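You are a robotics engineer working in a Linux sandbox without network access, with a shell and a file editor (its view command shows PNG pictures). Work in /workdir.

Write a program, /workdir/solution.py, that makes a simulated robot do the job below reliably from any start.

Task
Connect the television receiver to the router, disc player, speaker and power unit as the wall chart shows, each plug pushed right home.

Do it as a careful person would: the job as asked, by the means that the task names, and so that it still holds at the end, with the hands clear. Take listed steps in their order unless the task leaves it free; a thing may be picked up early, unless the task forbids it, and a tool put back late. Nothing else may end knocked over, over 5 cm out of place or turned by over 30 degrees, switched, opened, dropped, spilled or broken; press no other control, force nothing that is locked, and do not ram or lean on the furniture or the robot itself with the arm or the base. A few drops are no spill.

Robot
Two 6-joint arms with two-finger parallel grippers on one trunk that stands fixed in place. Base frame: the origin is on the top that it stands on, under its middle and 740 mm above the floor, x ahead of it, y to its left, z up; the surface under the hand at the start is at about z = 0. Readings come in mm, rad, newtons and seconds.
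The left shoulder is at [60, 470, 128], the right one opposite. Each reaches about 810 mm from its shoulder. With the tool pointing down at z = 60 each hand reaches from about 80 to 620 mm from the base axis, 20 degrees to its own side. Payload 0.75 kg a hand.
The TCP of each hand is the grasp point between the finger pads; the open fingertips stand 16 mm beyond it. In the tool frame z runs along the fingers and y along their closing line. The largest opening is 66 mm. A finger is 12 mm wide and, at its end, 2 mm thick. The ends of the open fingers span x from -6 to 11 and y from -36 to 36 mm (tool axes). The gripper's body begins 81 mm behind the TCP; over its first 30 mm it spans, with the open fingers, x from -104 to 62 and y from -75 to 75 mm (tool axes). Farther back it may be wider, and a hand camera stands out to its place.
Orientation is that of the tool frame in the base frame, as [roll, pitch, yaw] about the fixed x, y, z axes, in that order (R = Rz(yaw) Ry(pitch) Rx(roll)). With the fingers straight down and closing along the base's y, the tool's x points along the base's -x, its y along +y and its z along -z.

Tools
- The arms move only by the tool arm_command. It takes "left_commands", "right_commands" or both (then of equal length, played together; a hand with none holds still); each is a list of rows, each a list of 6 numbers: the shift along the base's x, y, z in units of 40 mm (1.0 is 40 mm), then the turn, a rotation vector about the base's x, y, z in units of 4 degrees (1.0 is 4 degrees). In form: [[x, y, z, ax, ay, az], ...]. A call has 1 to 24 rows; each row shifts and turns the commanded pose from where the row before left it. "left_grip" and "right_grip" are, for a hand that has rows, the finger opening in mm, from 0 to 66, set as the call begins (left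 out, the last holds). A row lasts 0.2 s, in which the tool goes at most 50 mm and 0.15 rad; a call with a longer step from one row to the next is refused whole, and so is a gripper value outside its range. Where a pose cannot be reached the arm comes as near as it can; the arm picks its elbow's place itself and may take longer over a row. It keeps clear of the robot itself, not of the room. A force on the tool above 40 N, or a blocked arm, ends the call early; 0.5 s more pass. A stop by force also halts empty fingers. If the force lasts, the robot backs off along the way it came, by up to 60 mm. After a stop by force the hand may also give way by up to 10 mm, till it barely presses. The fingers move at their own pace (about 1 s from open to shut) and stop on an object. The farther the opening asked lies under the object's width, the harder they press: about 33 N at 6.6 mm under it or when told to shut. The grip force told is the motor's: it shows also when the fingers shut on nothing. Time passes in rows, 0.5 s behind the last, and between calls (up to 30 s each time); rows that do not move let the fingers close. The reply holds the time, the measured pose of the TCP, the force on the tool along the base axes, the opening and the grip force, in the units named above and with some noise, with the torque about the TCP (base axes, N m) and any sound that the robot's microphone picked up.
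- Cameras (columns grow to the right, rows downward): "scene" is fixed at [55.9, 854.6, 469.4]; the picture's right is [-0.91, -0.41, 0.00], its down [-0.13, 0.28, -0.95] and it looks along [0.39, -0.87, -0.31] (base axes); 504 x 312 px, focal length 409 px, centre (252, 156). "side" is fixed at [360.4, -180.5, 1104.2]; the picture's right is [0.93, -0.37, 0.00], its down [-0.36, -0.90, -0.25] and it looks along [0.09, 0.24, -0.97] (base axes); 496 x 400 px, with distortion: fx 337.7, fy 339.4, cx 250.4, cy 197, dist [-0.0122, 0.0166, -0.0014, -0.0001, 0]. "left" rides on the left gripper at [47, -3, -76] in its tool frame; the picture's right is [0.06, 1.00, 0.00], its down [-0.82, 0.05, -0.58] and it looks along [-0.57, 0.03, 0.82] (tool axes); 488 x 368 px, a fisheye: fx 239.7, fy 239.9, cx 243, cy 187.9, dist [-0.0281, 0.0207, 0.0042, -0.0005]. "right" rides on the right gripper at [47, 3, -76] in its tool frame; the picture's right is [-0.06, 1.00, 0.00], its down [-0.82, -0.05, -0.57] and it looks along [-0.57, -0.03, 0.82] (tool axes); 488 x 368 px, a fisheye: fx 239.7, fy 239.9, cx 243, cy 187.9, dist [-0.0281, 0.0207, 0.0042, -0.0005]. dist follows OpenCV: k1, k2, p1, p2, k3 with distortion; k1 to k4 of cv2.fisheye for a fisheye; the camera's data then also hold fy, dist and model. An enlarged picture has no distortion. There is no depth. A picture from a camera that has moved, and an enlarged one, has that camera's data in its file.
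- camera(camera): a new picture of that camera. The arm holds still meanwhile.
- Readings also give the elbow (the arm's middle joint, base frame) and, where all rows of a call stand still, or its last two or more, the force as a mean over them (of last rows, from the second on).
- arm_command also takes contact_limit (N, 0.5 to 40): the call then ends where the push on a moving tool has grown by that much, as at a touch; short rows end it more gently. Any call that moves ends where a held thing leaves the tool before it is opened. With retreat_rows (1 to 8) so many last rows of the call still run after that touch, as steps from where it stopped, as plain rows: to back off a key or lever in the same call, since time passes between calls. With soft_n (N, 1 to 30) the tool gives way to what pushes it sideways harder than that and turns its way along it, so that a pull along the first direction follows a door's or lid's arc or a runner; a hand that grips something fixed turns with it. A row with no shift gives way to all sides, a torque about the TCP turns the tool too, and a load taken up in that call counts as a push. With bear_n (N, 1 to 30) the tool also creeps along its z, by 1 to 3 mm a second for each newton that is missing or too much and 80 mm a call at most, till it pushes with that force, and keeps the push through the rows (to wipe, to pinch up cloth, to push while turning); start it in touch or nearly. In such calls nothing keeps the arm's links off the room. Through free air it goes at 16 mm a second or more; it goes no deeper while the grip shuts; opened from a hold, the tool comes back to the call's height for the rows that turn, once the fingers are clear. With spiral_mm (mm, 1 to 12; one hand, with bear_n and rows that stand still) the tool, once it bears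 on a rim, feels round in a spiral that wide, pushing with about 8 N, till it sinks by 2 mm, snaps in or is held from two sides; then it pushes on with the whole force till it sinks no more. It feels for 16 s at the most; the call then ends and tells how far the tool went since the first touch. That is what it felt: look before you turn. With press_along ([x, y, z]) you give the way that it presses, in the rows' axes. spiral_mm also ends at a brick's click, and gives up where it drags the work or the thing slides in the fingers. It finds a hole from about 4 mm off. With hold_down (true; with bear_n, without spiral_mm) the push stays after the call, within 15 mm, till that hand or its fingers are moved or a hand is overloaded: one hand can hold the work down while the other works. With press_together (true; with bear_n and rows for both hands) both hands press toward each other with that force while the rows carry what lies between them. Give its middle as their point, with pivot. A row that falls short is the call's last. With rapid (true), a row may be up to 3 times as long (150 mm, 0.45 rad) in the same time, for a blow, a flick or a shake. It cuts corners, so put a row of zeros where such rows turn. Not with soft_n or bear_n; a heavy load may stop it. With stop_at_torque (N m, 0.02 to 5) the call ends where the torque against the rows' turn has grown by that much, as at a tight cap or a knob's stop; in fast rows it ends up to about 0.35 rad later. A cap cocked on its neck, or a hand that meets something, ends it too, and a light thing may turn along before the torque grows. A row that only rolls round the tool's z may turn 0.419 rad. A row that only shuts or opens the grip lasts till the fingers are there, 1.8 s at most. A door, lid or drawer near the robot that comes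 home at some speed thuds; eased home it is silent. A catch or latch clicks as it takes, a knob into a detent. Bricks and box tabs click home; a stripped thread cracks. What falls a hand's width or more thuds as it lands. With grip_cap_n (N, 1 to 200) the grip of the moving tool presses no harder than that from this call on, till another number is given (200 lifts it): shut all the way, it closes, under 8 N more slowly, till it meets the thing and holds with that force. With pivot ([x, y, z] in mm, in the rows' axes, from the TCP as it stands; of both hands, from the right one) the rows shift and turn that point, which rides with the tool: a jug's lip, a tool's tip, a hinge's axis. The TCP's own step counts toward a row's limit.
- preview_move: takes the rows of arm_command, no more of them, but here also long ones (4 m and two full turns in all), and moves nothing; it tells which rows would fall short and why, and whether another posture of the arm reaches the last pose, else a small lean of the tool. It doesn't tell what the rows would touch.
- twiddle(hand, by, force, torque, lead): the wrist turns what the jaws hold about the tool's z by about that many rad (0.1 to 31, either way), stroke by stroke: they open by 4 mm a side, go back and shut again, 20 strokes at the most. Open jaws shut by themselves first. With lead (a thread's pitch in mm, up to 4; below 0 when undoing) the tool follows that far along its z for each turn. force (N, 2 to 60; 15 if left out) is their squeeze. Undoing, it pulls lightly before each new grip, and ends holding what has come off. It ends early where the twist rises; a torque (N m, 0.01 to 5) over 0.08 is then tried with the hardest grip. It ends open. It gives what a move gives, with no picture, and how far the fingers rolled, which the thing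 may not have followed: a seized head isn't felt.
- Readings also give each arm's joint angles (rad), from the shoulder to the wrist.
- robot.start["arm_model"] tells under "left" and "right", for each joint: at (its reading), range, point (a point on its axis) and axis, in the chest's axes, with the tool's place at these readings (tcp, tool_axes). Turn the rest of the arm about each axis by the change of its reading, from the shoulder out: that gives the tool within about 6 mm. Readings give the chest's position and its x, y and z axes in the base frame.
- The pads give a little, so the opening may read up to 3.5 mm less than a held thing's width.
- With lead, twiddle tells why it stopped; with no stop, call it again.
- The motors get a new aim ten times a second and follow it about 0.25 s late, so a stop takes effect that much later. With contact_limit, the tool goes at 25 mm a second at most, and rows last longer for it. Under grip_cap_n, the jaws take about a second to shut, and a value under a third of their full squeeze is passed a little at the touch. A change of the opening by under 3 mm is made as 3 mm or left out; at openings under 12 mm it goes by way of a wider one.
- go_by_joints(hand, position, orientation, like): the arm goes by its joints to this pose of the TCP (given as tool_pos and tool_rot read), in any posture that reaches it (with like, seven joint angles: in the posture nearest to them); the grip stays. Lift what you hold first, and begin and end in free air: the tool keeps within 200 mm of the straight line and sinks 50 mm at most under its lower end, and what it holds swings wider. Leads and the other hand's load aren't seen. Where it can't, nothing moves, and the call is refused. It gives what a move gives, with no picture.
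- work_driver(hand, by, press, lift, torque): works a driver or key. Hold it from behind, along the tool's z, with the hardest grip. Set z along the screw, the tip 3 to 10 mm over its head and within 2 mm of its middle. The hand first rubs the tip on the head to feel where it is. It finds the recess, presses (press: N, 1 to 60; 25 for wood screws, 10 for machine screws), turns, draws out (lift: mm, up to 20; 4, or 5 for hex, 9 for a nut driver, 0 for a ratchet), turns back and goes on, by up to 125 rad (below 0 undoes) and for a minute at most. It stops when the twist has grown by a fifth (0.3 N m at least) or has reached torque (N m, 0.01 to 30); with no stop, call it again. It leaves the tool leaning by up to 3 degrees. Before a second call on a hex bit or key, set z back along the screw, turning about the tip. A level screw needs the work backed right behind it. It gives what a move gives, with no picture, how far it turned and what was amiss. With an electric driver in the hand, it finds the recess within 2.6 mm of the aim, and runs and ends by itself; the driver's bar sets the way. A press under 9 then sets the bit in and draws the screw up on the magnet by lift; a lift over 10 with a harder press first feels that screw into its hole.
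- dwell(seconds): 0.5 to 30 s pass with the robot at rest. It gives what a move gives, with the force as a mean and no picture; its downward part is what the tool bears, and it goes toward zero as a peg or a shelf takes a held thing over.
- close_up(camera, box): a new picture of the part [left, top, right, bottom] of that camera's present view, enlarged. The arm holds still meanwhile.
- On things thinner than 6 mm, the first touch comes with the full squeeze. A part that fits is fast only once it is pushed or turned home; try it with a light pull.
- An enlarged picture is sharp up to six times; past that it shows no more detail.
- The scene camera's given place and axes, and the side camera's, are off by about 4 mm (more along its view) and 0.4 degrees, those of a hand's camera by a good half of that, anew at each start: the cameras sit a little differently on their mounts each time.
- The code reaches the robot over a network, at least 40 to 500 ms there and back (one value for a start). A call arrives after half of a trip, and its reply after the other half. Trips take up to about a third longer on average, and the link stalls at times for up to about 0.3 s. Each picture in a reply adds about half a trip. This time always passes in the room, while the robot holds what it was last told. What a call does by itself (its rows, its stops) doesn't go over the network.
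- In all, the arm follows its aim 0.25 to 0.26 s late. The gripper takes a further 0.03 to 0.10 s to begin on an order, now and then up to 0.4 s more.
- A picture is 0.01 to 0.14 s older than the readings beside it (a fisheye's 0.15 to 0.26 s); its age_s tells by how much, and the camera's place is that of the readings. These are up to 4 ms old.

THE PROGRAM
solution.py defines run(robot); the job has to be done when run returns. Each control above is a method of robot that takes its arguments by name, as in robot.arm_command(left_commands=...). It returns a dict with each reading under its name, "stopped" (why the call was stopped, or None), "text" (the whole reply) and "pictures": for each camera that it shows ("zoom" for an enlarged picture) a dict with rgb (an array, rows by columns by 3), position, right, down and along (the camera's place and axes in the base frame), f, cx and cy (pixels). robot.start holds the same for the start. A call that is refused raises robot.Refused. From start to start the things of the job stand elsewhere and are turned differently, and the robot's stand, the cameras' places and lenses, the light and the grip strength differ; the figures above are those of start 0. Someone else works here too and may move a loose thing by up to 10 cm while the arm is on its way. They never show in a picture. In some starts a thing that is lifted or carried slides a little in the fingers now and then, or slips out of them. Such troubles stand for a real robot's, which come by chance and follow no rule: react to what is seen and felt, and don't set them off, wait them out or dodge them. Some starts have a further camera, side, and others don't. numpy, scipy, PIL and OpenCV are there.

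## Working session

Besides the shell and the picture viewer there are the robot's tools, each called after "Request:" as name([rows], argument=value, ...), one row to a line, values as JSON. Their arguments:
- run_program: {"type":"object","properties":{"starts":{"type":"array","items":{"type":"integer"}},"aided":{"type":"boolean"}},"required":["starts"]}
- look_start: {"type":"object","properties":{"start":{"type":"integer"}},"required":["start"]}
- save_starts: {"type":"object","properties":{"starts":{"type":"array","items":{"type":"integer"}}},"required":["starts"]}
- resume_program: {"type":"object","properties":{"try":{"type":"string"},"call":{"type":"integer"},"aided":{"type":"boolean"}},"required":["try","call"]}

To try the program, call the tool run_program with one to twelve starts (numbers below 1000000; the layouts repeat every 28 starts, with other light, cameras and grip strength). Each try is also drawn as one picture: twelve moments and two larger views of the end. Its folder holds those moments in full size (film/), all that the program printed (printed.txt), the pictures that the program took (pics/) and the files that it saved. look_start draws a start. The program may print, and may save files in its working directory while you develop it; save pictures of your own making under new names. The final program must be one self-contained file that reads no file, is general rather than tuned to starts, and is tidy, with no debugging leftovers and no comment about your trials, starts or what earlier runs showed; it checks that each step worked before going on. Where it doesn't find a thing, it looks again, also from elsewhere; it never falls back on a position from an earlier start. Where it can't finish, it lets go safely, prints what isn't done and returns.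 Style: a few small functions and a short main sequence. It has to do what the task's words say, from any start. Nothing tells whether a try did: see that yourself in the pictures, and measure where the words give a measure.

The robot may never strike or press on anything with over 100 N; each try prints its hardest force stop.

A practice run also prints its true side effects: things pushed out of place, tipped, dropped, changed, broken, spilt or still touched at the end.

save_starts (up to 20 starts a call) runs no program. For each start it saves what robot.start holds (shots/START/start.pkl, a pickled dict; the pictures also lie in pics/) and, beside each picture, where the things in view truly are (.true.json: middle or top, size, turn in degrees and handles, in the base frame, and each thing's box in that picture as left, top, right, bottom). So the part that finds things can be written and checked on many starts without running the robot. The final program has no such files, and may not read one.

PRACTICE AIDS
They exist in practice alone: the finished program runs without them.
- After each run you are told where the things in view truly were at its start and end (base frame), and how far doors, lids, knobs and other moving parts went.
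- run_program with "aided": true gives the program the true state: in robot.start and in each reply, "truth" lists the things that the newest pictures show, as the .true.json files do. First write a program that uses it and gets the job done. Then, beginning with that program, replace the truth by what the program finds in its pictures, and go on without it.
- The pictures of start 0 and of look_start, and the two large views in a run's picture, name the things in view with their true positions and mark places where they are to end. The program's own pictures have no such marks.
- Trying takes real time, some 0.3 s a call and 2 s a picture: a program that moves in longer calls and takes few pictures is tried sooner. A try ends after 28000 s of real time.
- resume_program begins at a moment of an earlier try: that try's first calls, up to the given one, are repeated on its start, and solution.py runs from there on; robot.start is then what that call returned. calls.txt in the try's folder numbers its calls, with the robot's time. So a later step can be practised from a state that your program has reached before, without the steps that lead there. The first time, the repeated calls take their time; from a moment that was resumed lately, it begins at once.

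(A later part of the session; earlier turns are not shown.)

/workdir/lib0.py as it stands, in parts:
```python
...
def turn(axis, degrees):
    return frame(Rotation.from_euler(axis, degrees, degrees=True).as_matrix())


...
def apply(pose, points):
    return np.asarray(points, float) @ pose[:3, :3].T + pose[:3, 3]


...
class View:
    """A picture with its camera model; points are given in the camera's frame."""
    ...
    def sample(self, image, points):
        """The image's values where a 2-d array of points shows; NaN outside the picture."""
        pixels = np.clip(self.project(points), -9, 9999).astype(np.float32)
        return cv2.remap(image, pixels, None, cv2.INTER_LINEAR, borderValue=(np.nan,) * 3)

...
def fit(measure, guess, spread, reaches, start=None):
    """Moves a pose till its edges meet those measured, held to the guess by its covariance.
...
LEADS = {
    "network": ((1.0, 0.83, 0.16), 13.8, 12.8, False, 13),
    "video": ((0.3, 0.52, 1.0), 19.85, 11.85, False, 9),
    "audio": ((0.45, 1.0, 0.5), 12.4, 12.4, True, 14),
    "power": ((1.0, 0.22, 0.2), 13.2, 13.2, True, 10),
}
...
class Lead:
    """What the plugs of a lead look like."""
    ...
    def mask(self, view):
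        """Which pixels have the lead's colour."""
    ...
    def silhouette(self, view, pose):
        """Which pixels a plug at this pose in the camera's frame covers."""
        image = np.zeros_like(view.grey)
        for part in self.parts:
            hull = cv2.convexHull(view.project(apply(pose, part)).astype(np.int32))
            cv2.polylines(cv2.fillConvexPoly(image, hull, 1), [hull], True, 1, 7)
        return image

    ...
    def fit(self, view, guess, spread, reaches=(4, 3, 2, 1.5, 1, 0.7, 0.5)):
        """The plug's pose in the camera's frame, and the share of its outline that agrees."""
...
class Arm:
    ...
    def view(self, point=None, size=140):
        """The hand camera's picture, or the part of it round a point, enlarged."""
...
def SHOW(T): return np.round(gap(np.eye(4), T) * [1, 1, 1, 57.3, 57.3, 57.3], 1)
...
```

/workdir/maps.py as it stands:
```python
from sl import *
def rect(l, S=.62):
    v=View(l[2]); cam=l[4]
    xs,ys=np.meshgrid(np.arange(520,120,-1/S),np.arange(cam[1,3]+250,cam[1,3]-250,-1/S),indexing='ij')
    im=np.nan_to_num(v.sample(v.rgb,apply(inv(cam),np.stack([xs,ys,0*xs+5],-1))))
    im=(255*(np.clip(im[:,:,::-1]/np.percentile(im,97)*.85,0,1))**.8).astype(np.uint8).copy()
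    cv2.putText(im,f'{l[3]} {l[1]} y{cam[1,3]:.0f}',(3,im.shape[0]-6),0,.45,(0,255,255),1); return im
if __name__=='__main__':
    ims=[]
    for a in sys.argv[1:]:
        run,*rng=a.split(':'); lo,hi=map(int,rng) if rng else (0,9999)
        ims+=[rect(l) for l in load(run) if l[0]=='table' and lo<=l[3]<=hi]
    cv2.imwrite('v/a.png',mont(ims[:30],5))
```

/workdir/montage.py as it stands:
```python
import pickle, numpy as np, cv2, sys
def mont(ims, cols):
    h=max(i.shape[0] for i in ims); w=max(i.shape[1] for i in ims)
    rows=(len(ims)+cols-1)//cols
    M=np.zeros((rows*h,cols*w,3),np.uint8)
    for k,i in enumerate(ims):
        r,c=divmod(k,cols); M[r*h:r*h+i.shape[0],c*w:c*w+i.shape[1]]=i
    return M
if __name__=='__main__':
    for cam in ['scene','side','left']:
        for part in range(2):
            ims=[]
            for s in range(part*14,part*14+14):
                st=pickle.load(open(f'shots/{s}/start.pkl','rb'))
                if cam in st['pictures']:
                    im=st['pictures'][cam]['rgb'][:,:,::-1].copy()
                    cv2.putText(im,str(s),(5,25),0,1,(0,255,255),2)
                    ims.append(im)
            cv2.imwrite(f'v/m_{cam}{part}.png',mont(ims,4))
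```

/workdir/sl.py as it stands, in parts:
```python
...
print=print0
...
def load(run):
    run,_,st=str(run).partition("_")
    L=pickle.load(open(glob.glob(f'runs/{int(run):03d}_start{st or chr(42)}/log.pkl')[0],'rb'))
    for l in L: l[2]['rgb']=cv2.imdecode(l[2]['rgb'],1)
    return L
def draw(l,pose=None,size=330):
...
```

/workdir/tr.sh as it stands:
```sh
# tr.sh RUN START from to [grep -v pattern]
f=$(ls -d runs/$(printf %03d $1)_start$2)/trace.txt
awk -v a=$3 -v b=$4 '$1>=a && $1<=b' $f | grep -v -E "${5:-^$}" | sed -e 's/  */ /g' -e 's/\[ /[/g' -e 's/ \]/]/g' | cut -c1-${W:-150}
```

View /workdir/v/a.png

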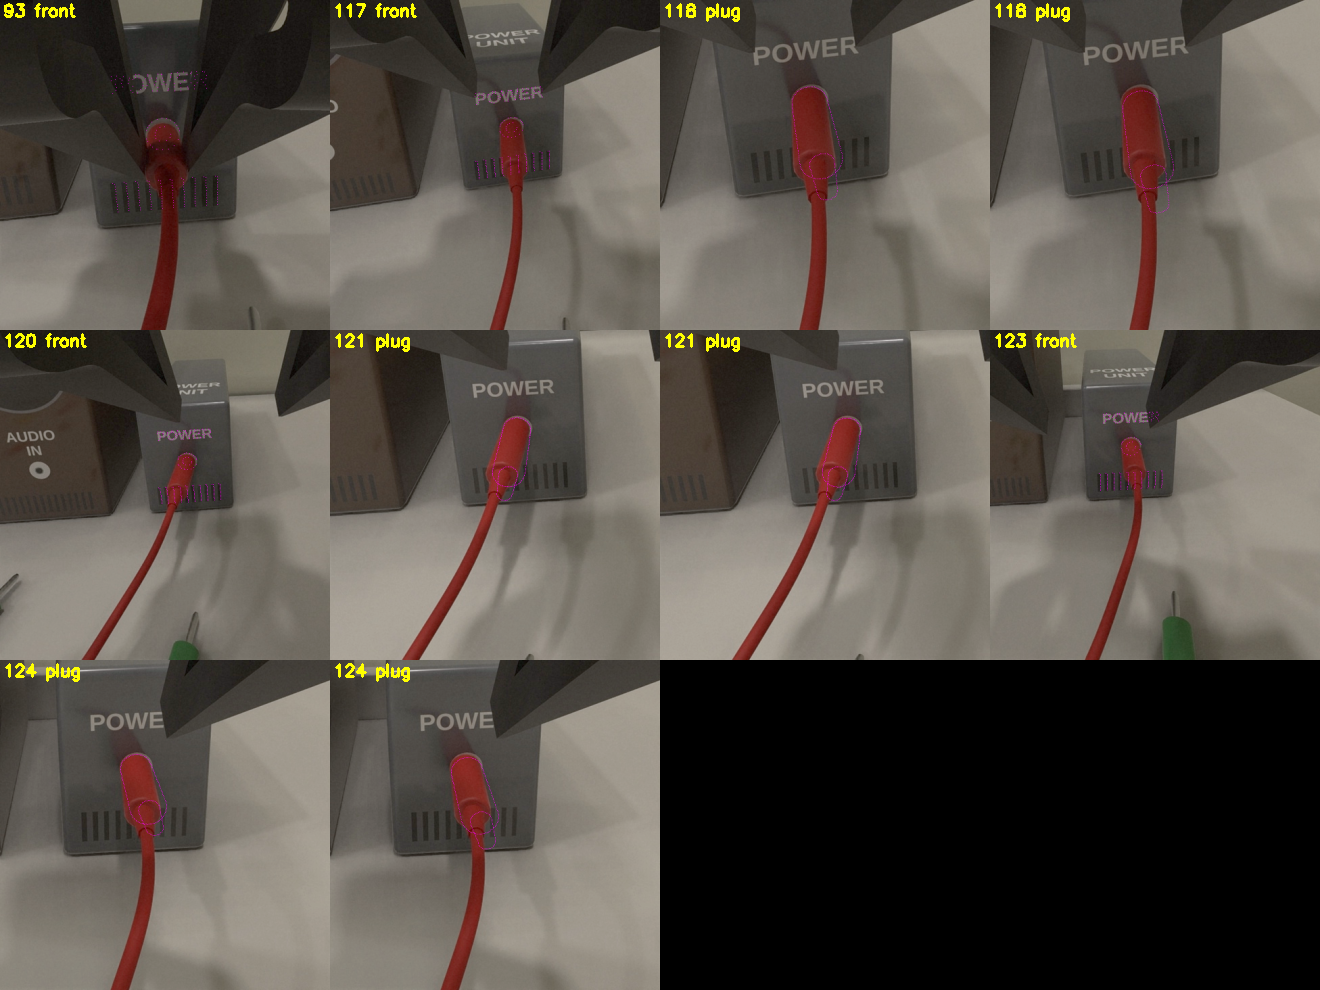

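```bash
cd /workdir; cat src/b_faces.py | cut -c1-200; cat src/c_fit.py
```

```text
# ---------------------------------------------------------------- the fronts of the devices

# A front's frame: origin at the middle of its lower edge, x into the device, y left, z up.
# Each device: width, height, grey levels (case, print, rim, vents), sockets (label, kind, y, z).
DEVICES = {
    "receiver": (280, 90, (0.27, 0.9, 0.88, 0.23), [
        ("NETWORK", "network", 112.5, 44), ("VIDEO OUT", "video", 67.5, 44),
        ("VIDEO IN", "video", 22.5, 44), ("AUDIO OUT", "audio", -22.5, 44),
        ("PHONES", "audio", -67.5, 44), ("POWER", "power", -112.5, 44)]),
    "disc player": (160, 85, (0.65, 0.28, 0.88, 0.25), [
        ("AUDIO OUT", "audio", 40, 44), ("VIDEO OUT", "video", -40, 44)]),
    "speaker": (88, 170, (0.32, 0.95, 0.95, 0.26), [("AUDIO IN", "audio", 0, 44)]),
    "router": (62, 160, (0.9, 0.3, 0.6, 0.27), [
        ("NETWORK", "network", 0, 44), ("LINE IN", "network", 0, 99)]),
    "power unit": (66, 90, (0.4, 0.85, 0.88, 0.25), [("POWER", "power", 0, 44)]),
}
SOCKET_SHAPES = {"network": ((21, 18), (13, 9)), "video": ((23, 14), (15.4, 5.8)),
                 "audio": (7, 2.3), "power": (7, 3.3)}       # rim and hole: size, or radius
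WORDS = ("NETWORK", "VIDEO", "AUDIO", "OUT", "IN", "PHONES", "POWER", "LINE")
LETTERING = """
eNrtWD2u4zYQJlfAMkVgpkyxsHKMLQLzKjnCK1UYphbpcyYGKXIN3iAE0qggxMw3pGjZpvTW2W02eSw+WCbnlzNDDoVojD5F
wHwDjiY0QAUCGbHQAsyIGU/QTXVmfmQAaEt7XHc8HoT48BQcAOIAju/X7D9swXFLeJ+mHbJ7BjC8h2k6kXc6uC5/y7k4QnQA
M2M2gH0lgzv7IMp/CrPCVgpRuYCfzJviCndmcLxzJfZDJg9WEyBiy0AmTlh8hOK6wM9CrYH/O8J/vK4fT7AoFlasuEgtmVs7
qOGmQwN4Qo8AMuYI+3sDTeMMILlqooXSv2/Hi25EZw5CVu0EuFT3JZro/iJB6g/SXn8iY7SIWHuB0UTyI4z+QWxI+9rjFwDy
RCSxuBQeFhbfJm8eYihBc41vyfMGoKYlzfqpECossbS4y34J+UtkJn4RxFnpGwrZRCQpEasW7A+7RcYwwdB9GABnIRkCbUkX
hEGFMc54MobCvYcjdEqwdK7O8DtabSoU+99Jrh6/BrwjxV/KTr48OsaXhFVQXMMENsYk2hHrephKVrLlEXB1Ce3fcA9rry0U
7Cs76pCZmuorFtlxVnDWvhPfzhiQsvCp5pTgyoOMXaK6xHhEmZwQ/0SQ3IBcX4A/eYKX8OJclW3OqFCYMvssiEWy8FaMTxxS
DA7gM3Di3DC4wrAFdQlTUAgs6ecruCzNss47mbeTtfGzM088Zt6ofQ4pjlhdQ0pySNm9kNqsB8VXrdPflTrGEXuXKSZQInGM
s353mTKV1LjLlHW6rDKFbfPmwbaSKdOiy9tYjQ4pw2eKgYcsfJUIJEK0i7Q35Np+VJ7uGcoJVaFzamzAdQkoiFaPdJqZke47
KTNl9jn4TU59DzW21KNdVAgwBTIFBhVwI7BjvbVW6LbguoQpSCtwWfjNFVjawwF0x+IVQJ5vwaieYfU2/lcDSeIQmL4Bu/Fw
EJtk3G5wkknmYf1yw1T1Ep3vkoaPvLgsF3U5Vep/pdXbeGpYuNOW68cVnBhQDAaqsq/AGZ3XuR/Ldcik0pqWHnZ6Ra67l8tA
DaZ4EsyeMW0VxtKHqlUDmNALkCEWh/cZhfss6GyZRFcgUCO5ginDMntGDb2AzIzUQppy/cCxMxdBkm8u5tn94JPH1gafG7f8
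IsDJxA0Me7vLGSaW5cY3+O35ZUcNL4aevDHo7hZkA7qNdQeCF3iNtLzV4DsyazzgKUKjPaWYIiA1IrnzEiH3Aj+f4HuG/gYm
Bv2JdkH/6sVF/0lkiuw4KXLREVeP77tr7/rEQOFBnQy34DMEUk8GyoXXQBcQME0gKjLwCw0Dni2Ebt1sjSjBen2tMPlWT2al
v8nKGU84UWgvEYl0Be8CgQzkFBk6VNQr8H95loEpJgT6jJe3NFqXOa8DOC59zk3g8B7yGx2XeplDnH4SsKb5py/Xvhz9HMIm
lCcqS7Mq9ykT1o55lUyiAn9mh3EPxg8SYKrzQ1JlakP+Ty6XclaDv2Ru992irmsfhq2dLhB6+LSXXwjHsikQGLYCzm2rgaS4
RtMeQIrGDms0Lj1diaNBvHBnOKMyRJq2Ea3MRLpoVDUaP/13Drhw4QeN6R5uOuuPuzB8JrSHKf3qGvg/+dveE6FBh9uizUXd
LU+2qtb8chC4pYSoeHsQ9PWIUGtH3Gm1P3poZVtaAc7KDbgVfCF0BB/XO/MNjX8ACvnj4g==
"""   # the words as printed on the devices: 40 x 10 mm each, one bit for each quarter millimetre


def word_picture(word):
    bits = np.unpackbits(np.frombuffer(zlib.decompress(base64.b64decode(LETTERING)), np.uint8))
    return bits.reshape(len(WORDS), 160, 40)[WORDS.index(word)].T.astype(np.float32)


class Front:
    """What the front of a device looks like: a drawing, and points on the drawing's edges."""
    SCALE = 8       # pixels of the drawing to the millimetre

    def __init__(self, name):
        self.width, self.height, greys, self.sockets = DEVICES[name]
        self.drawing = self._draw(*greys)
        self.points, self.normals, self.contrast = self._edges()

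    def _draw(self, case, ink, rim, vent):
        scale = self.SCALE
        image = np.full((self.height * scale, self.width * scale), case, np.float32)

        def paint(y, z, shape, grey):
            ys = self.width / 2 - (np.arange(image.shape[1]) + 0.5) / scale - y
            zs = self.height - (np.arange(image.shape[0]) + 0.5) / scale - z
            if np.isscalar(shape):
                image[np.hypot(ys[None], zs[:, None]) < shape] = grey
            else:
                image[np.ix_(abs(zs) < shape[1] / 2, abs(ys) < shape[0] / 2)] = grey

        for y in np.arange(self.width / 2 - 10, 10 - self.width / 2, -5):
            paint(y, 15.5, (2, 15), vent)
        for label, kind, y, z in self.sockets:
            paint(y, z, SOCKET_SHAPES[kind][0], rim)
            paint(y, z, SOCKET_SHAPES[kind][1], 0.25)
            words = label.split()
            for word, rise in zip(words, (22,) if len(words) == 1 else (28, 16)):
                letters = cv2.resize(word_picture(word), (40 * scale, 10 * scale))
                top = round((self.height - z - rise - 5) * scale)
                left = round((self.width / 2 - y - 20) * scale)
                image[top:top + 10 * scale, left:left + 40 * scale] += (ink - case) * letters
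        return image

    def _edges(self):
        smooth = cv2.GaussianBlur(self.drawing, (0, 0), 1.5)
        down, right = np.gradient(smooth)
        slope = np.hypot(down, right)
        ridge = cv2.Canny((right * 3e4).astype(np.int16), (down * 3e4).astype(np.int16),
                          150, 200, L2gradient=True)
        rows, cols = np.nonzero(ridge)
        cells = np.stack([rows, cols], 1) // round(1.25 * self.SCALE)
        rows, cols = (a[np.unique(cells, axis=0, return_index=True)[1]] for a in (rows, cols))
        way = np.stack([right[rows, cols], down[rows, cols]], 1) / slope[rows, cols, None]
        spots = np.stack([cols, rows], 1)[:, None] + way[:, None] * np.arange(-3, 4)[:, None]
        profile = cv2.remap(smooth, spots.astype(np.float32), None, cv2.INTER_LINEAR)
        offset, contrast = steepest(profile)
        u, v = (np.stack([cols, rows], 1) + way * offset[:, None] + 0.5).T / self.SCALE
        good = np.isfinite(u)
        points = np.stack([0 * u, self.width / 2 - u, self.height - v], 1)
        normals = np.stack([0 * u, -way[:, 0], -way[:, 1]], 1)
        return points[good], normals[good], 4 * contrast[good]


def steepest(profiles):
    """Where each row rises most, counted from its middle, and by how much; NaN if at an end."""
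    rise = np.nan_to_num(profiles[:, 2:] - profiles[:, :-2]) / 2
    peak = rise.argmax(1)
    inner = np.clip(peak, 1, rise.shape[1] - 2)
    a, b, c = (rise[np.arange(len(rise)), inner + k] for k in (-1, 0, 1))
    offset = inner + 0.5 * (a - c) / np.minimum(a - 2 * b + c, -1e-9) - (rise.shape[1] - 1) / 2
    good = (peak == inner) & np.isfinite(profiles).all(1) & (b > 0)
    return np.where(good, offset, np.nan), b

# ---------------------------------------------------------------- fitting a model to pictures

BLEED = 0.12        # how far (mm) blur may move all of a picture's edges to their dark side


def edge_equations(view, image, pose, points, normals, tangents, reach):
    """Finds the model's edges in the image, which grows brighter along their normals.

    Gives their offsets (mm), how a twist of the model would change these, the offsets'
    precision and the edges' contrast.
    """
    spots = apply(pose, points)
    ways = normals @ pose[:3, :3].T
    pixels_per_mm = norm(view.project(spots + 0.1 * ways) - view.project(spots), axis=1) * 10
    pitch = np.maximum(0.6 / pixels_per_mm, reach / 12)
    line = spots[:, None] + ways[:, None] * (pitch[:, None] * np.arange(-13, 14))[..., None]
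    side = (tangents @ pose[:3, :3].T * (1.2 / pixels_per_mm)[:, None])[:, None]
    profiles = sum(view.sample(image, line + k * side) for k in (-1, 0, 1)) / 3
    within = abs(np.arange(-13, 14)) * pitch[:, None] <= reach + 2 * pitch[:, None]
    ends = np.clip(np.arange(27), within.argmax(1)[:, None], 26 - within.argmax(1)[:, None])
    steps, contrast = steepest(np.take_along_axis(profiles, ends, 1))
    offsets = steps * pitch
    offsets[abs(offsets) > reach] = np.nan
    across = np.cross(points - inv(pose)[:3, 3], tangents)
    across /= np.sum(across * normals, 1, keepdims=True)
    slopes = np.c_[across, np.cross(points, across)]
    return offsets, slopes, np.hypot(0.3 / pixels_per_mm, 0.04), contrast / pitch / pixels_per_mm


def fit(measure, guess, spread, reaches, start=None):
    """Moves a pose till its edges meet those measured, held to the guess by its covariance.

    Gives the pose and the information (inverse covariance) that the edges carry.
    """
    pose = guess if start is None else start
    for reach in reaches:
        offsets, slopes, sigma, trust = measure(pose, reach)
        seen = np.isfinite(offsets) & (trust > 0)
        offsets, slopes, sigma, trust = offsets[seen], slopes[seen], sigma[seen], trust[seen]
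        strayed = gap(np.eye(4), inv(guess) @ pose)
        step, bleed, blur = np.zeros(6), 0, reach - reaches[-1]
        for width in np.geomspace(reach, reach / 4, 5):
            miss = (offsets - bleed - slopes @ step) / np.maximum(width, 2 * sigma)
            weights = trust / (sigma ** 2 + blur ** 2) / (1 + miss ** 2) ** 2
            common = weights / (weights.sum() + BLEED ** -2)
            weighted = slopes.T * weights - np.outer(weights @ slopes, common)
            information = weighted @ slopes
            step = np.linalg.solve(information + inv(spread),
                                   weighted @ offsets - inv(spread) @ strayed)
            bleed = common @ (offsets - slopes @ step)
        pose = pose @ twist(step)
    return pose, information


def flatten(view, image, pose, left, right, top, bottom, scale):
    """The picture as it would look printed on the plane x = 0 of a pose."""
    ys = left - (np.arange(round((left - right) * scale)) + 0.5) / scale
    zs = top - (np.arange(round((top - bottom) * scale)) + 0.5) / scale
    ys, zs = np.meshgrid(ys, zs)
    return view.sample(image, apply(pose, np.stack([0 * ys, ys, zs], -1)))


def edge_field(image, floor):
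    """The direction of the image's edges, at full length where they are clear."""
    slope = np.nan_to_num(np.stack(np.gradient(cv2.GaussianBlur(image, (5, 5), 1.0)), -1))
    return (slope / np.hypot(norm(slope, axis=-1, keepdims=True), floor)).astype(np.float32)


def search_front(view, front, guess, spread):
    """Slides the front's drawing over the picture at all likely distances and turns, ever finer.

    Gives the best agreement (0 to 1) and the front's pose there.
    """
    doubt = 2.5 * np.sqrt(np.diag(spread))
    limits, reach, found = doubt[[0, 3, 5]], doubt[1:3] + 4, [(0, guess)]
    for scale in (0.5, 1, 2):
        model = edge_field(cv2.resize(front.drawing, None, None, *[scale / front.SCALE] * 2,
                                      cv2.INTER_AREA), 0.04)
        grey = cv2.GaussianBlur(view.grey, (0, 0), 0.4 * view.lens["f"] / norm(guess[:3, 3]) / scale)
        side, rise = np.ceil(reach / 2) * 2

        def match(pose):
            flat = flatten(view, grey, pose, front.width / 2 + side, -front.width / 2 - side,
                           front.height + rise, -rise, scale)
            _, best, _, (u, v) = cv2.minMaxLoc(
                cv2.matchTemplate(edge_field(flat, 1.5), model, cv2.TM_CCORR))
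            return best / norm(model, axis=-1).sum(), pose @ shift(0, side - u / scale, rise - v / scale)

        steps = np.array([4 * norm(guess[:3, 3]), 5, 12]) / max(front.width, front.height) / scale
        grids = [step * np.arange(-n, n + 1) for step, n in zip(steps, np.round(limits / steps))]
        found = sorted((match(pose @ twist([x, 0, 0, roll, 0, yaw])) for _, pose in found
                        for x, roll, yaw in itertools.product(*grids)),
                       key=lambda result: -result[0])[:3 if scale < 1 else 1]
        limits, reach = np.minimum(limits, 0.6 * steps), np.minimum(reach, 4 / scale + 4)
    return found[0]


def fit_front(view, front, guess, spread, start):
    """The front's pose in the camera's frame, its information, and how many edges agree."""
    tangents = np.cross([1, 0, 0], front.normals)

    def measure(pose, reach):
        offsets, slopes, sigma, contrast = edge_equations(
            view, view.grey, pose, front.points, front.normals, tangents, reach)
        return offsets, slopes, sigma, 0.1 * np.clip(contrast / 3 - 0.25, 0, 1)

    pose, information = fit(measure, guess, spread, (2, 2, 1.5, 1, 1, 0.7), start)
    offsets, _, sigma, trust = measure(pose, 1.0)
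    return pose, information, 10 * trust[abs(offsets) < 2 * sigma].sum()
```

```bash
cd /workdir; sed -i 's/np.arange(520,120,-1\/S)/np.arange(520,0,-1\/S)/; s/S=.62/S=.55/; s/mont(ims\[:30\],5)/mont(ims[:24],6)/' maps.py; sh tr.sh 35 39 1 80 "obs|spot"; python maps.py 35_39:0:530
```

```text
 21 cord video [304.8 213.9 2.5 0. 0. 6.8] 352.0
 25 pinched 2.0 [-0.2 0.4 1.4 -0.1 0.1 0.2] [-3.4, 5.0, 18.6]
 34 cord video [312.1 317.2 2.5 0. 0. -13.] 350.0
 38 pinched 5.3 [-0.3 0.8 1.2 0.1 -0.3 -0.1] [-4.7, 5.1, 26.3]
 47 trouble: the video lead isn't seen
 50 cord audio [396.7 -155.3 2.5 0. 0. 24.4] 465.0
 54 pinched 11.1 [-1.6 -6.7 1.8 -0. 0.4 1.8] [-3.2, -5.6, 14.1]
 63 cord audio [363.4 -270. 2.5 0. 0. 25.2] 389.0
 67 pinched 11.1 [0.1 -8.1 1. -0.2 0.1 0.4] [-3.1, -5.0, 18.8]
 75 trouble: the audio lead isn't seen
 80 plug share 0.78 [-2.6 -0.5 -0.1 -0.3 -1. -0.9] | true-est [2.6 0.7 0.7] yaw -0 tilt 90 vs 89 at [440.0, -27.0, 7.0] [0.0, 14.0]
```

View /workdir/v/a.png

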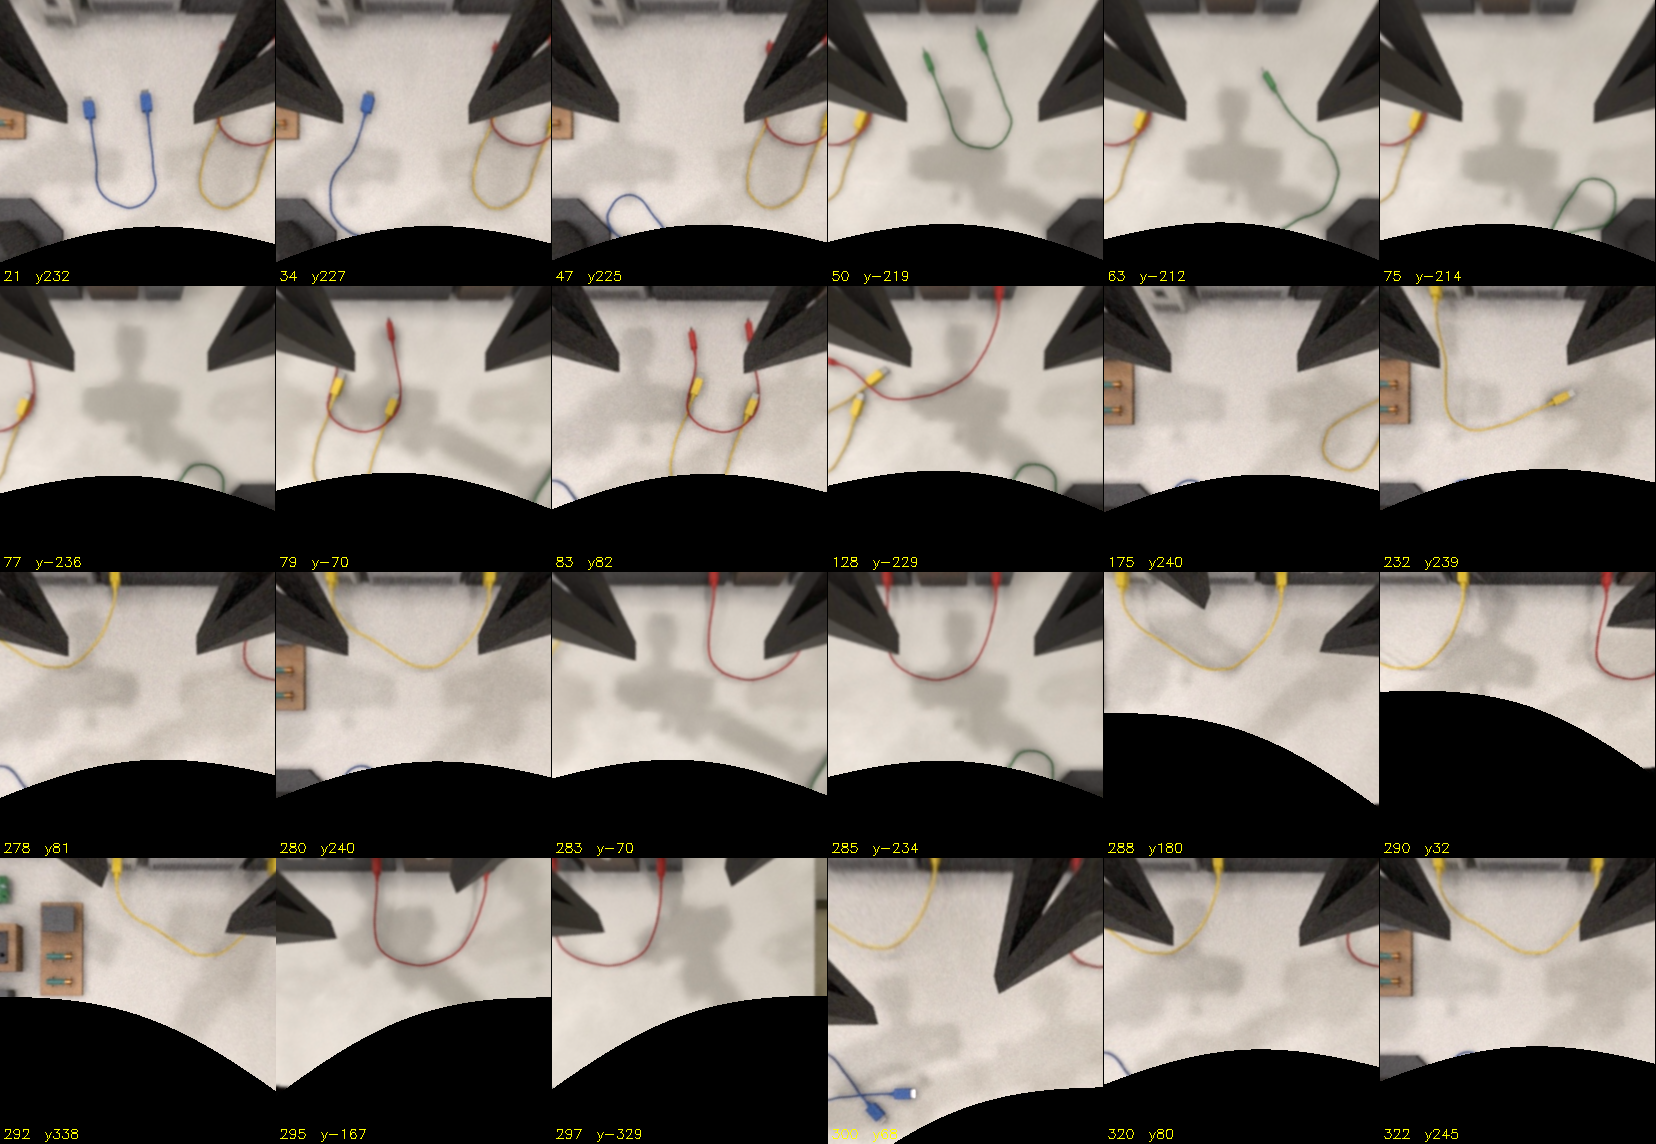

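```bash
cd /workdir; W=220 sh tr.sh 35 39 392 490 "obs|spot|plug share|down"; python sl.py 35_39 392 730 plug; python - <<'E'
from sl import *
L=load('35_39')
ims=[draw(l) for l in L if l[0]=='plug' and l[3] in (396,418,439,460,481,578,600,619,639,710,729) or l[0]=='plug' and any(abs(l[3]-c-3.5)<1.6 for c in (392,414,435,456,477,574,596,615,635,706,725))]
cv2.imwrite('v/a.png',mont(ims[:12],4))
E
```

```text
 392 PLAN video ('disc player', 'VIDEO OUT') left [20, 180] [239. 68.] 175
 395 gaps [[18, 18], [18, 18], [18, 18], [18, 18], [18, 18], [18, 18]] ahead [18 18]
 402 gripped 18.9 good 
 403 relay video reach
 403 places [0.01 0.01 0.01 0.01 0.01 0. 0.01 0.01 0.01 0.01 0.01 0.01 0.01 0.01 0.01 0.02 0.02 0.02 0.02 0.02 0.02]
 414 PLAN video ('disc player', 'VIDEO OUT') left [20, 180] [287. 135.] 126
 417 gaps [[18, 18], [18, 18], [18, 18], [18, 18], [18, 18], [18, 18]] ahead [18 18]
 424 gripped 18.9 good 
 425 relay video reach
 425 places [0.02 0.01 0.02 0.01 0.01 0. 0.01 0.01 0.02 0.01 0.01 0.09 0.01 0.15 0.01 0.02 0.02 0.02 0.12 0.02 0.17]
 435 PLAN video ('disc player', 'VIDEO OUT') left [40] [365. 220.] 70
 438 gaps [[2.0, 18.0], [2.0, 18.0], [2.5, 18.0], [1.5, 18.0], [4.0, 18.0], [1.0, 0.0]] ahead [12. 18.]
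 445 gripped 18.9 POOR 
 446 relay video crowded
 446 places [0.18 0.14 0.1 0.03 0.04 0. 0.04 0.05 0.03 0.05 0.01 0.02 0.01 0.02 0.01 0.02 0.02 0.02 0.02 0.02 0.02]
 456 PLAN video ('disc player', 'VIDEO OUT') left [40] [366. 219.] 67
 459 gaps [[2.0, 18.0], [2.0, 18.0], [2.0, 18.0], [1.5, 18.0], [4.5, 18.0], [0.5, 0.0]] ahead [18 18]
 466 gripped 19.0 POOR 
 467 relay video crowded
 467 places [0.18 0.15 0.11 0.02 0.05 0. 0.05 0.05 0.04 0.06 0.01 0.03 0.01 0.02 0.01 0.02 0.02 0.02 0.02 0.02 0.02]
 477 PLAN video ('disc player', 'VIDEO OUT') left [40] [365. 218.] 65
 480 gaps [[2.0, 18.0], [2.0, 18.0], [2.5, 18.0], [2.0, 18.0], [4.0, 18.0], [0.5, 0.0]] ahead [18 18]
 487 gripped 18.9 POOR 
 488 relay video crowded
 488 places [0.18 0.14 0.11 0.02 0.05 0. 0.05 0.07 0.05 0.06 0.01 0.02 0.01 0.02 0.01 0.02 0.02 0.02 0.02 0.02 0.02]
```

View /workdir/v/a.png

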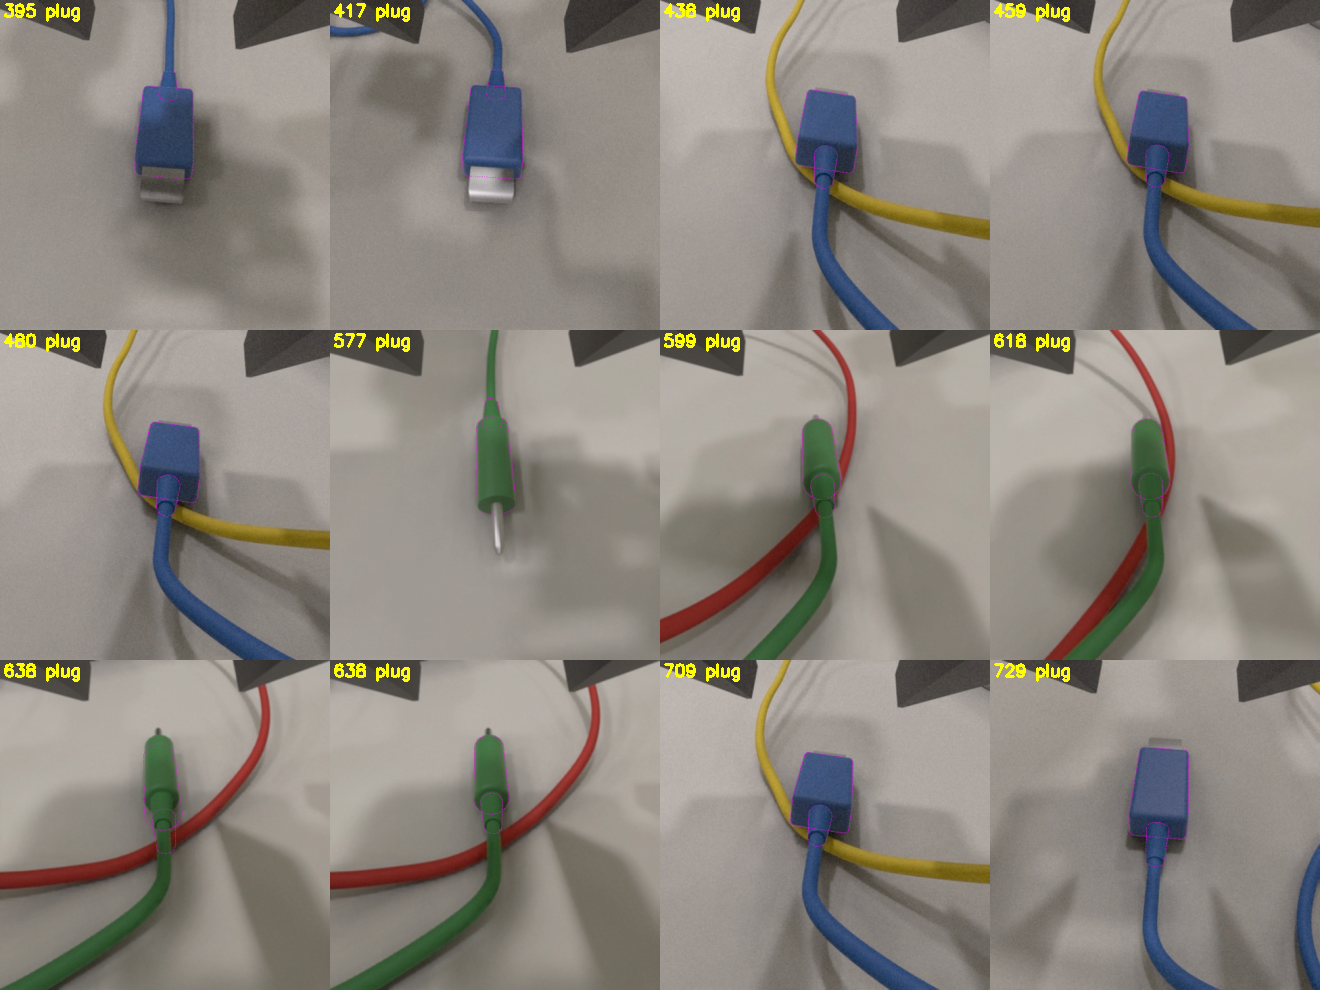

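```bash
cd /workdir; cat > t5.py <<'E'
from sl import *
def soft(lead, view, vivid):
    rgb = view.rgb / view.white.astype(np.float32)
    chroma = rgb - rgb.mean(2, keepdims=True)
    hue = lead.colour - lead.colour.mean()
    along = chroma @ hue / norm(hue)
    return ((along / (rgb.mean(2) + 5) > vivid * norm(hue) / lead.colour.mean()) & (along > 0.88 * norm(chroma, axis=2))).astype(np.float32)
ims=[]
for run,calls in (('35_32',(21,49,130)),('35_39',(21,50,83)),('35_41',(21,)),('34_36',None),('34_46',None),('34_47',None),('33_1',None),('33_6',None)):
    try: L=[l for l in load(run) if l[0]=='table']
    except Exception as e: print(run,e); continue
    L=[l for l in L if l[3] in calls] if calls else L[:1]
    for l in L:
        v=View(l[2]); cam=l[4]; S=.5
        xs,ys=np.meshgrid(np.arange(520,60,-1/S),np.arange(cam[1,3]+300,cam[1,3]-300,-1/S),indexing='ij')
        P=apply(inv(cam),np.stack([xs,ys,0*xs+3],-1))
        im=np.nan_to_num(v.sample(v.rgb,P)); im=(np.clip(im[:,:,::-1]/np.percentile(im,97)*.85,0,1)*255).astype(np.uint8)
        out=np.zeros_like(im)
        for n in LEADS:
            ld=Lead(n)
            for viv,k in ((0.12,0.4),(0.2,1)):
                m=np.nan_to_num(v.sample(soft(ld,v,viv),P))>0.4
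                out[m]=(ld.colour[::-1]*255*k).astype(np.uint8)
        ims.append(np.hstack([im,out]))
cv2.imwrite('v/a.png',mont(ims[:12],3))
E
python t5.py
```

```text
(no output)
```

View /workdir/v/a.png

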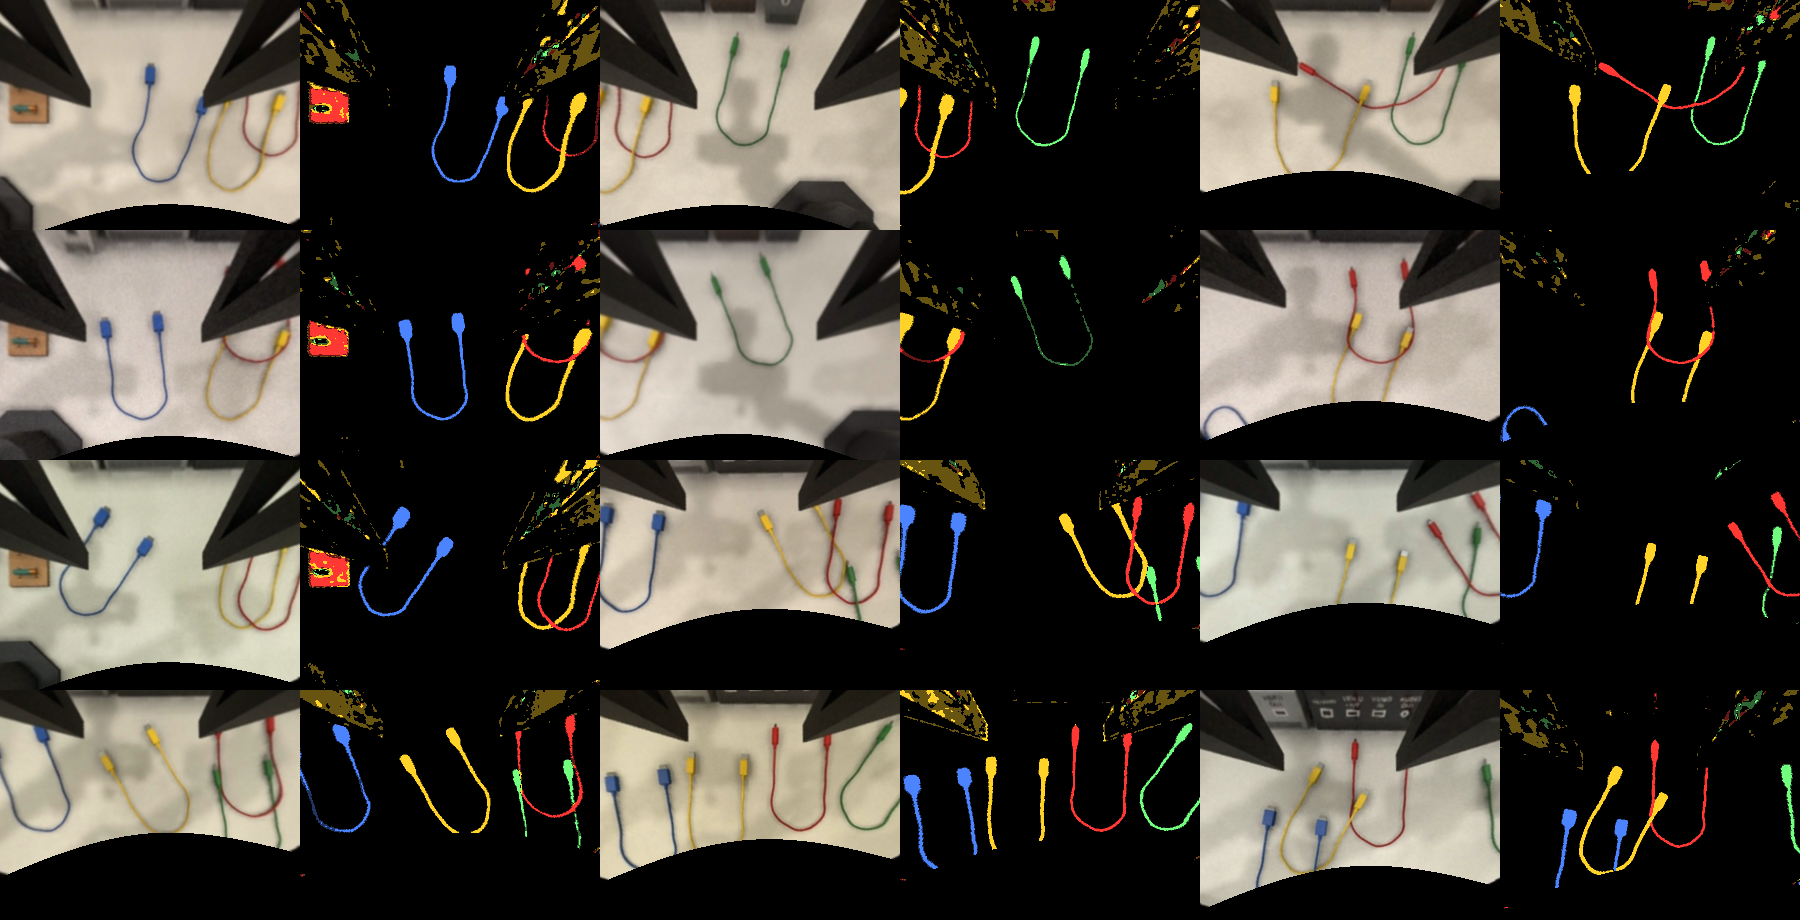

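```bash
cd /workdir; cat > t6.py <<'E'
from sl import *
import re
rows=[]
for run in ('35_32','35_39','35_41','34_36','34_46','34_47','33_1','33_6'):
    d=glob.glob(f'runs/{int(run.split("_")[0]):03d}_start{run.split("_")[1]}')[0]
    lines=open(d+'/trace.txt').read().split('\n')
    # calls at which seated plugs were looked at
    calls=set()
    for i,l in enumerate(lines):
        if 'standing out' in l:
            j=i-1
            while 'plug share' in lines[j] or 'obs' in lines[j] or 'SURP' in lines[j]:
                if 'plug share' in lines[j]: calls.add(int(lines[j].split()[0]))
                j-=1
    seen=set()
    for l in load(run):
        if l[0]=='plug' and l[3] in calls and l[3] not in seen:
            seen.add(l[3]); v=View(l[2]); ld=Lead(l[1]); g=l[5]
            p0,s0=ld.fit(v,g,np.diag([4, 0.05, 0.05, 0.03, 0.05, 0.03])**2)
            best=max((ld.fit(v,g@turn('z',yaw),np.diag([4, 0.25, 0.1, 0.03, 0.05, 0.05])**2) for yaw in (0,-5,5)),key=lambda r:r[1])
            sil=ld.silhouette(v,g)
            cover=(ld.mask(v)*sil).sum()/sil.sum()
            rows.append((run,l[3],l[1],s0,SHOW(inv(g)@p0)[0],best[1],*SHOW(inv(g)@best[0]),cover))
a=np.array([r[3:] for r in rows])
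print(len(a),'old share pct',np.percentile(a[:,0],[0,5,25,50]),'new',np.percentile(a[:,2],[0,5,25,50]),'cover',np.percentile(a[:,-1],[0,5,25,50,100]))
print('old x',np.percentile(a[:,1],[0,5,50,95,100]),'new x',np.percentile(a[:,3],[0,5,50,95,100]))
for r in rows:
    if r[3]<0.4 or r[5]<0.45 or abs(r[6])>1.4: print(r[:3],np.array(r[3:]))
E
python t6.py
```

```text
169 old share pct [0.   0.44 0.68 0.71] new [0.   0.66 0.7  0.71] cover [0.   0.77 0.81 0.83 0.91]
old x [-1.8  -1.26 -0.3   0.6   2.2 ] new x [-1.8 -1.2 -0.3  0.6  2.3]
('35_32', 118, 'power') [ 0.23 -1.5   0.75 -0.8   0.3  -0.    0.4  -0.9  -4.4   0.72]
('35_32', 121, 'power') [ 0.19 -1.5   0.73 -0.6   0.4   0.    0.7  -1.4  -4.7   0.71]
('35_32', 124, 'power') [ 0.27 -0.8   0.71 -0.4   0.2  -0.    0.1  -1.5  -4.4   0.72]
('35_39', 276, 'network') [ 0.46  2.2   0.7   2.3   0.8   0.   -1.1   0.3   0.    0.84]
('35_41', 514, 'network') [ 0.18 -0.6   0.72 -0.4  -0.6   0.   -0.9  -0.2   4.3   0.77]
('35_41', 520, 'network') [ 0.23 -1.    0.71 -0.3  -0.2  -0.    0.7  -0.3   4.5   0.78]
('34_47', 448, 'network') [ 0.  0.  0.  0. -0.  0. -0. -0.  0.  0.]
('34_47', 451, 'network') [ 0.  0.  0.  0.  0.  0. -0.  0. -0.  0.]
('34_47', 454, 'network') [ 0.  0.  0.  0.  0.  0.  0. -0. -0.  0.]
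('34_47', 460, 'network') [ 0.72 -1.7   0.72 -1.7  -0.   -0.    0.3   0.1   3.4   0.84]
('33_1', 264, 'power') [ 0.74 -1.8   0.75 -1.8  -0.2  -0.   -0.1  -0.7  -0.9   0.82]
('33_1', 424, 'power') [ 0.71  1.5   0.71  1.5   0.1  -0.    0.   -1.3  -0.1   0.83]
('33_1', 431, 'video') [ 0.66 -1.7   0.72 -1.5   0.4   0.    0.1  -0.7  -0.4   0.88]
('33_1', 437, 'video') [ 0.71 -1.5   0.66 -1.5   0.4  -0.    0.5  -0.4   0.8   0.86]
```

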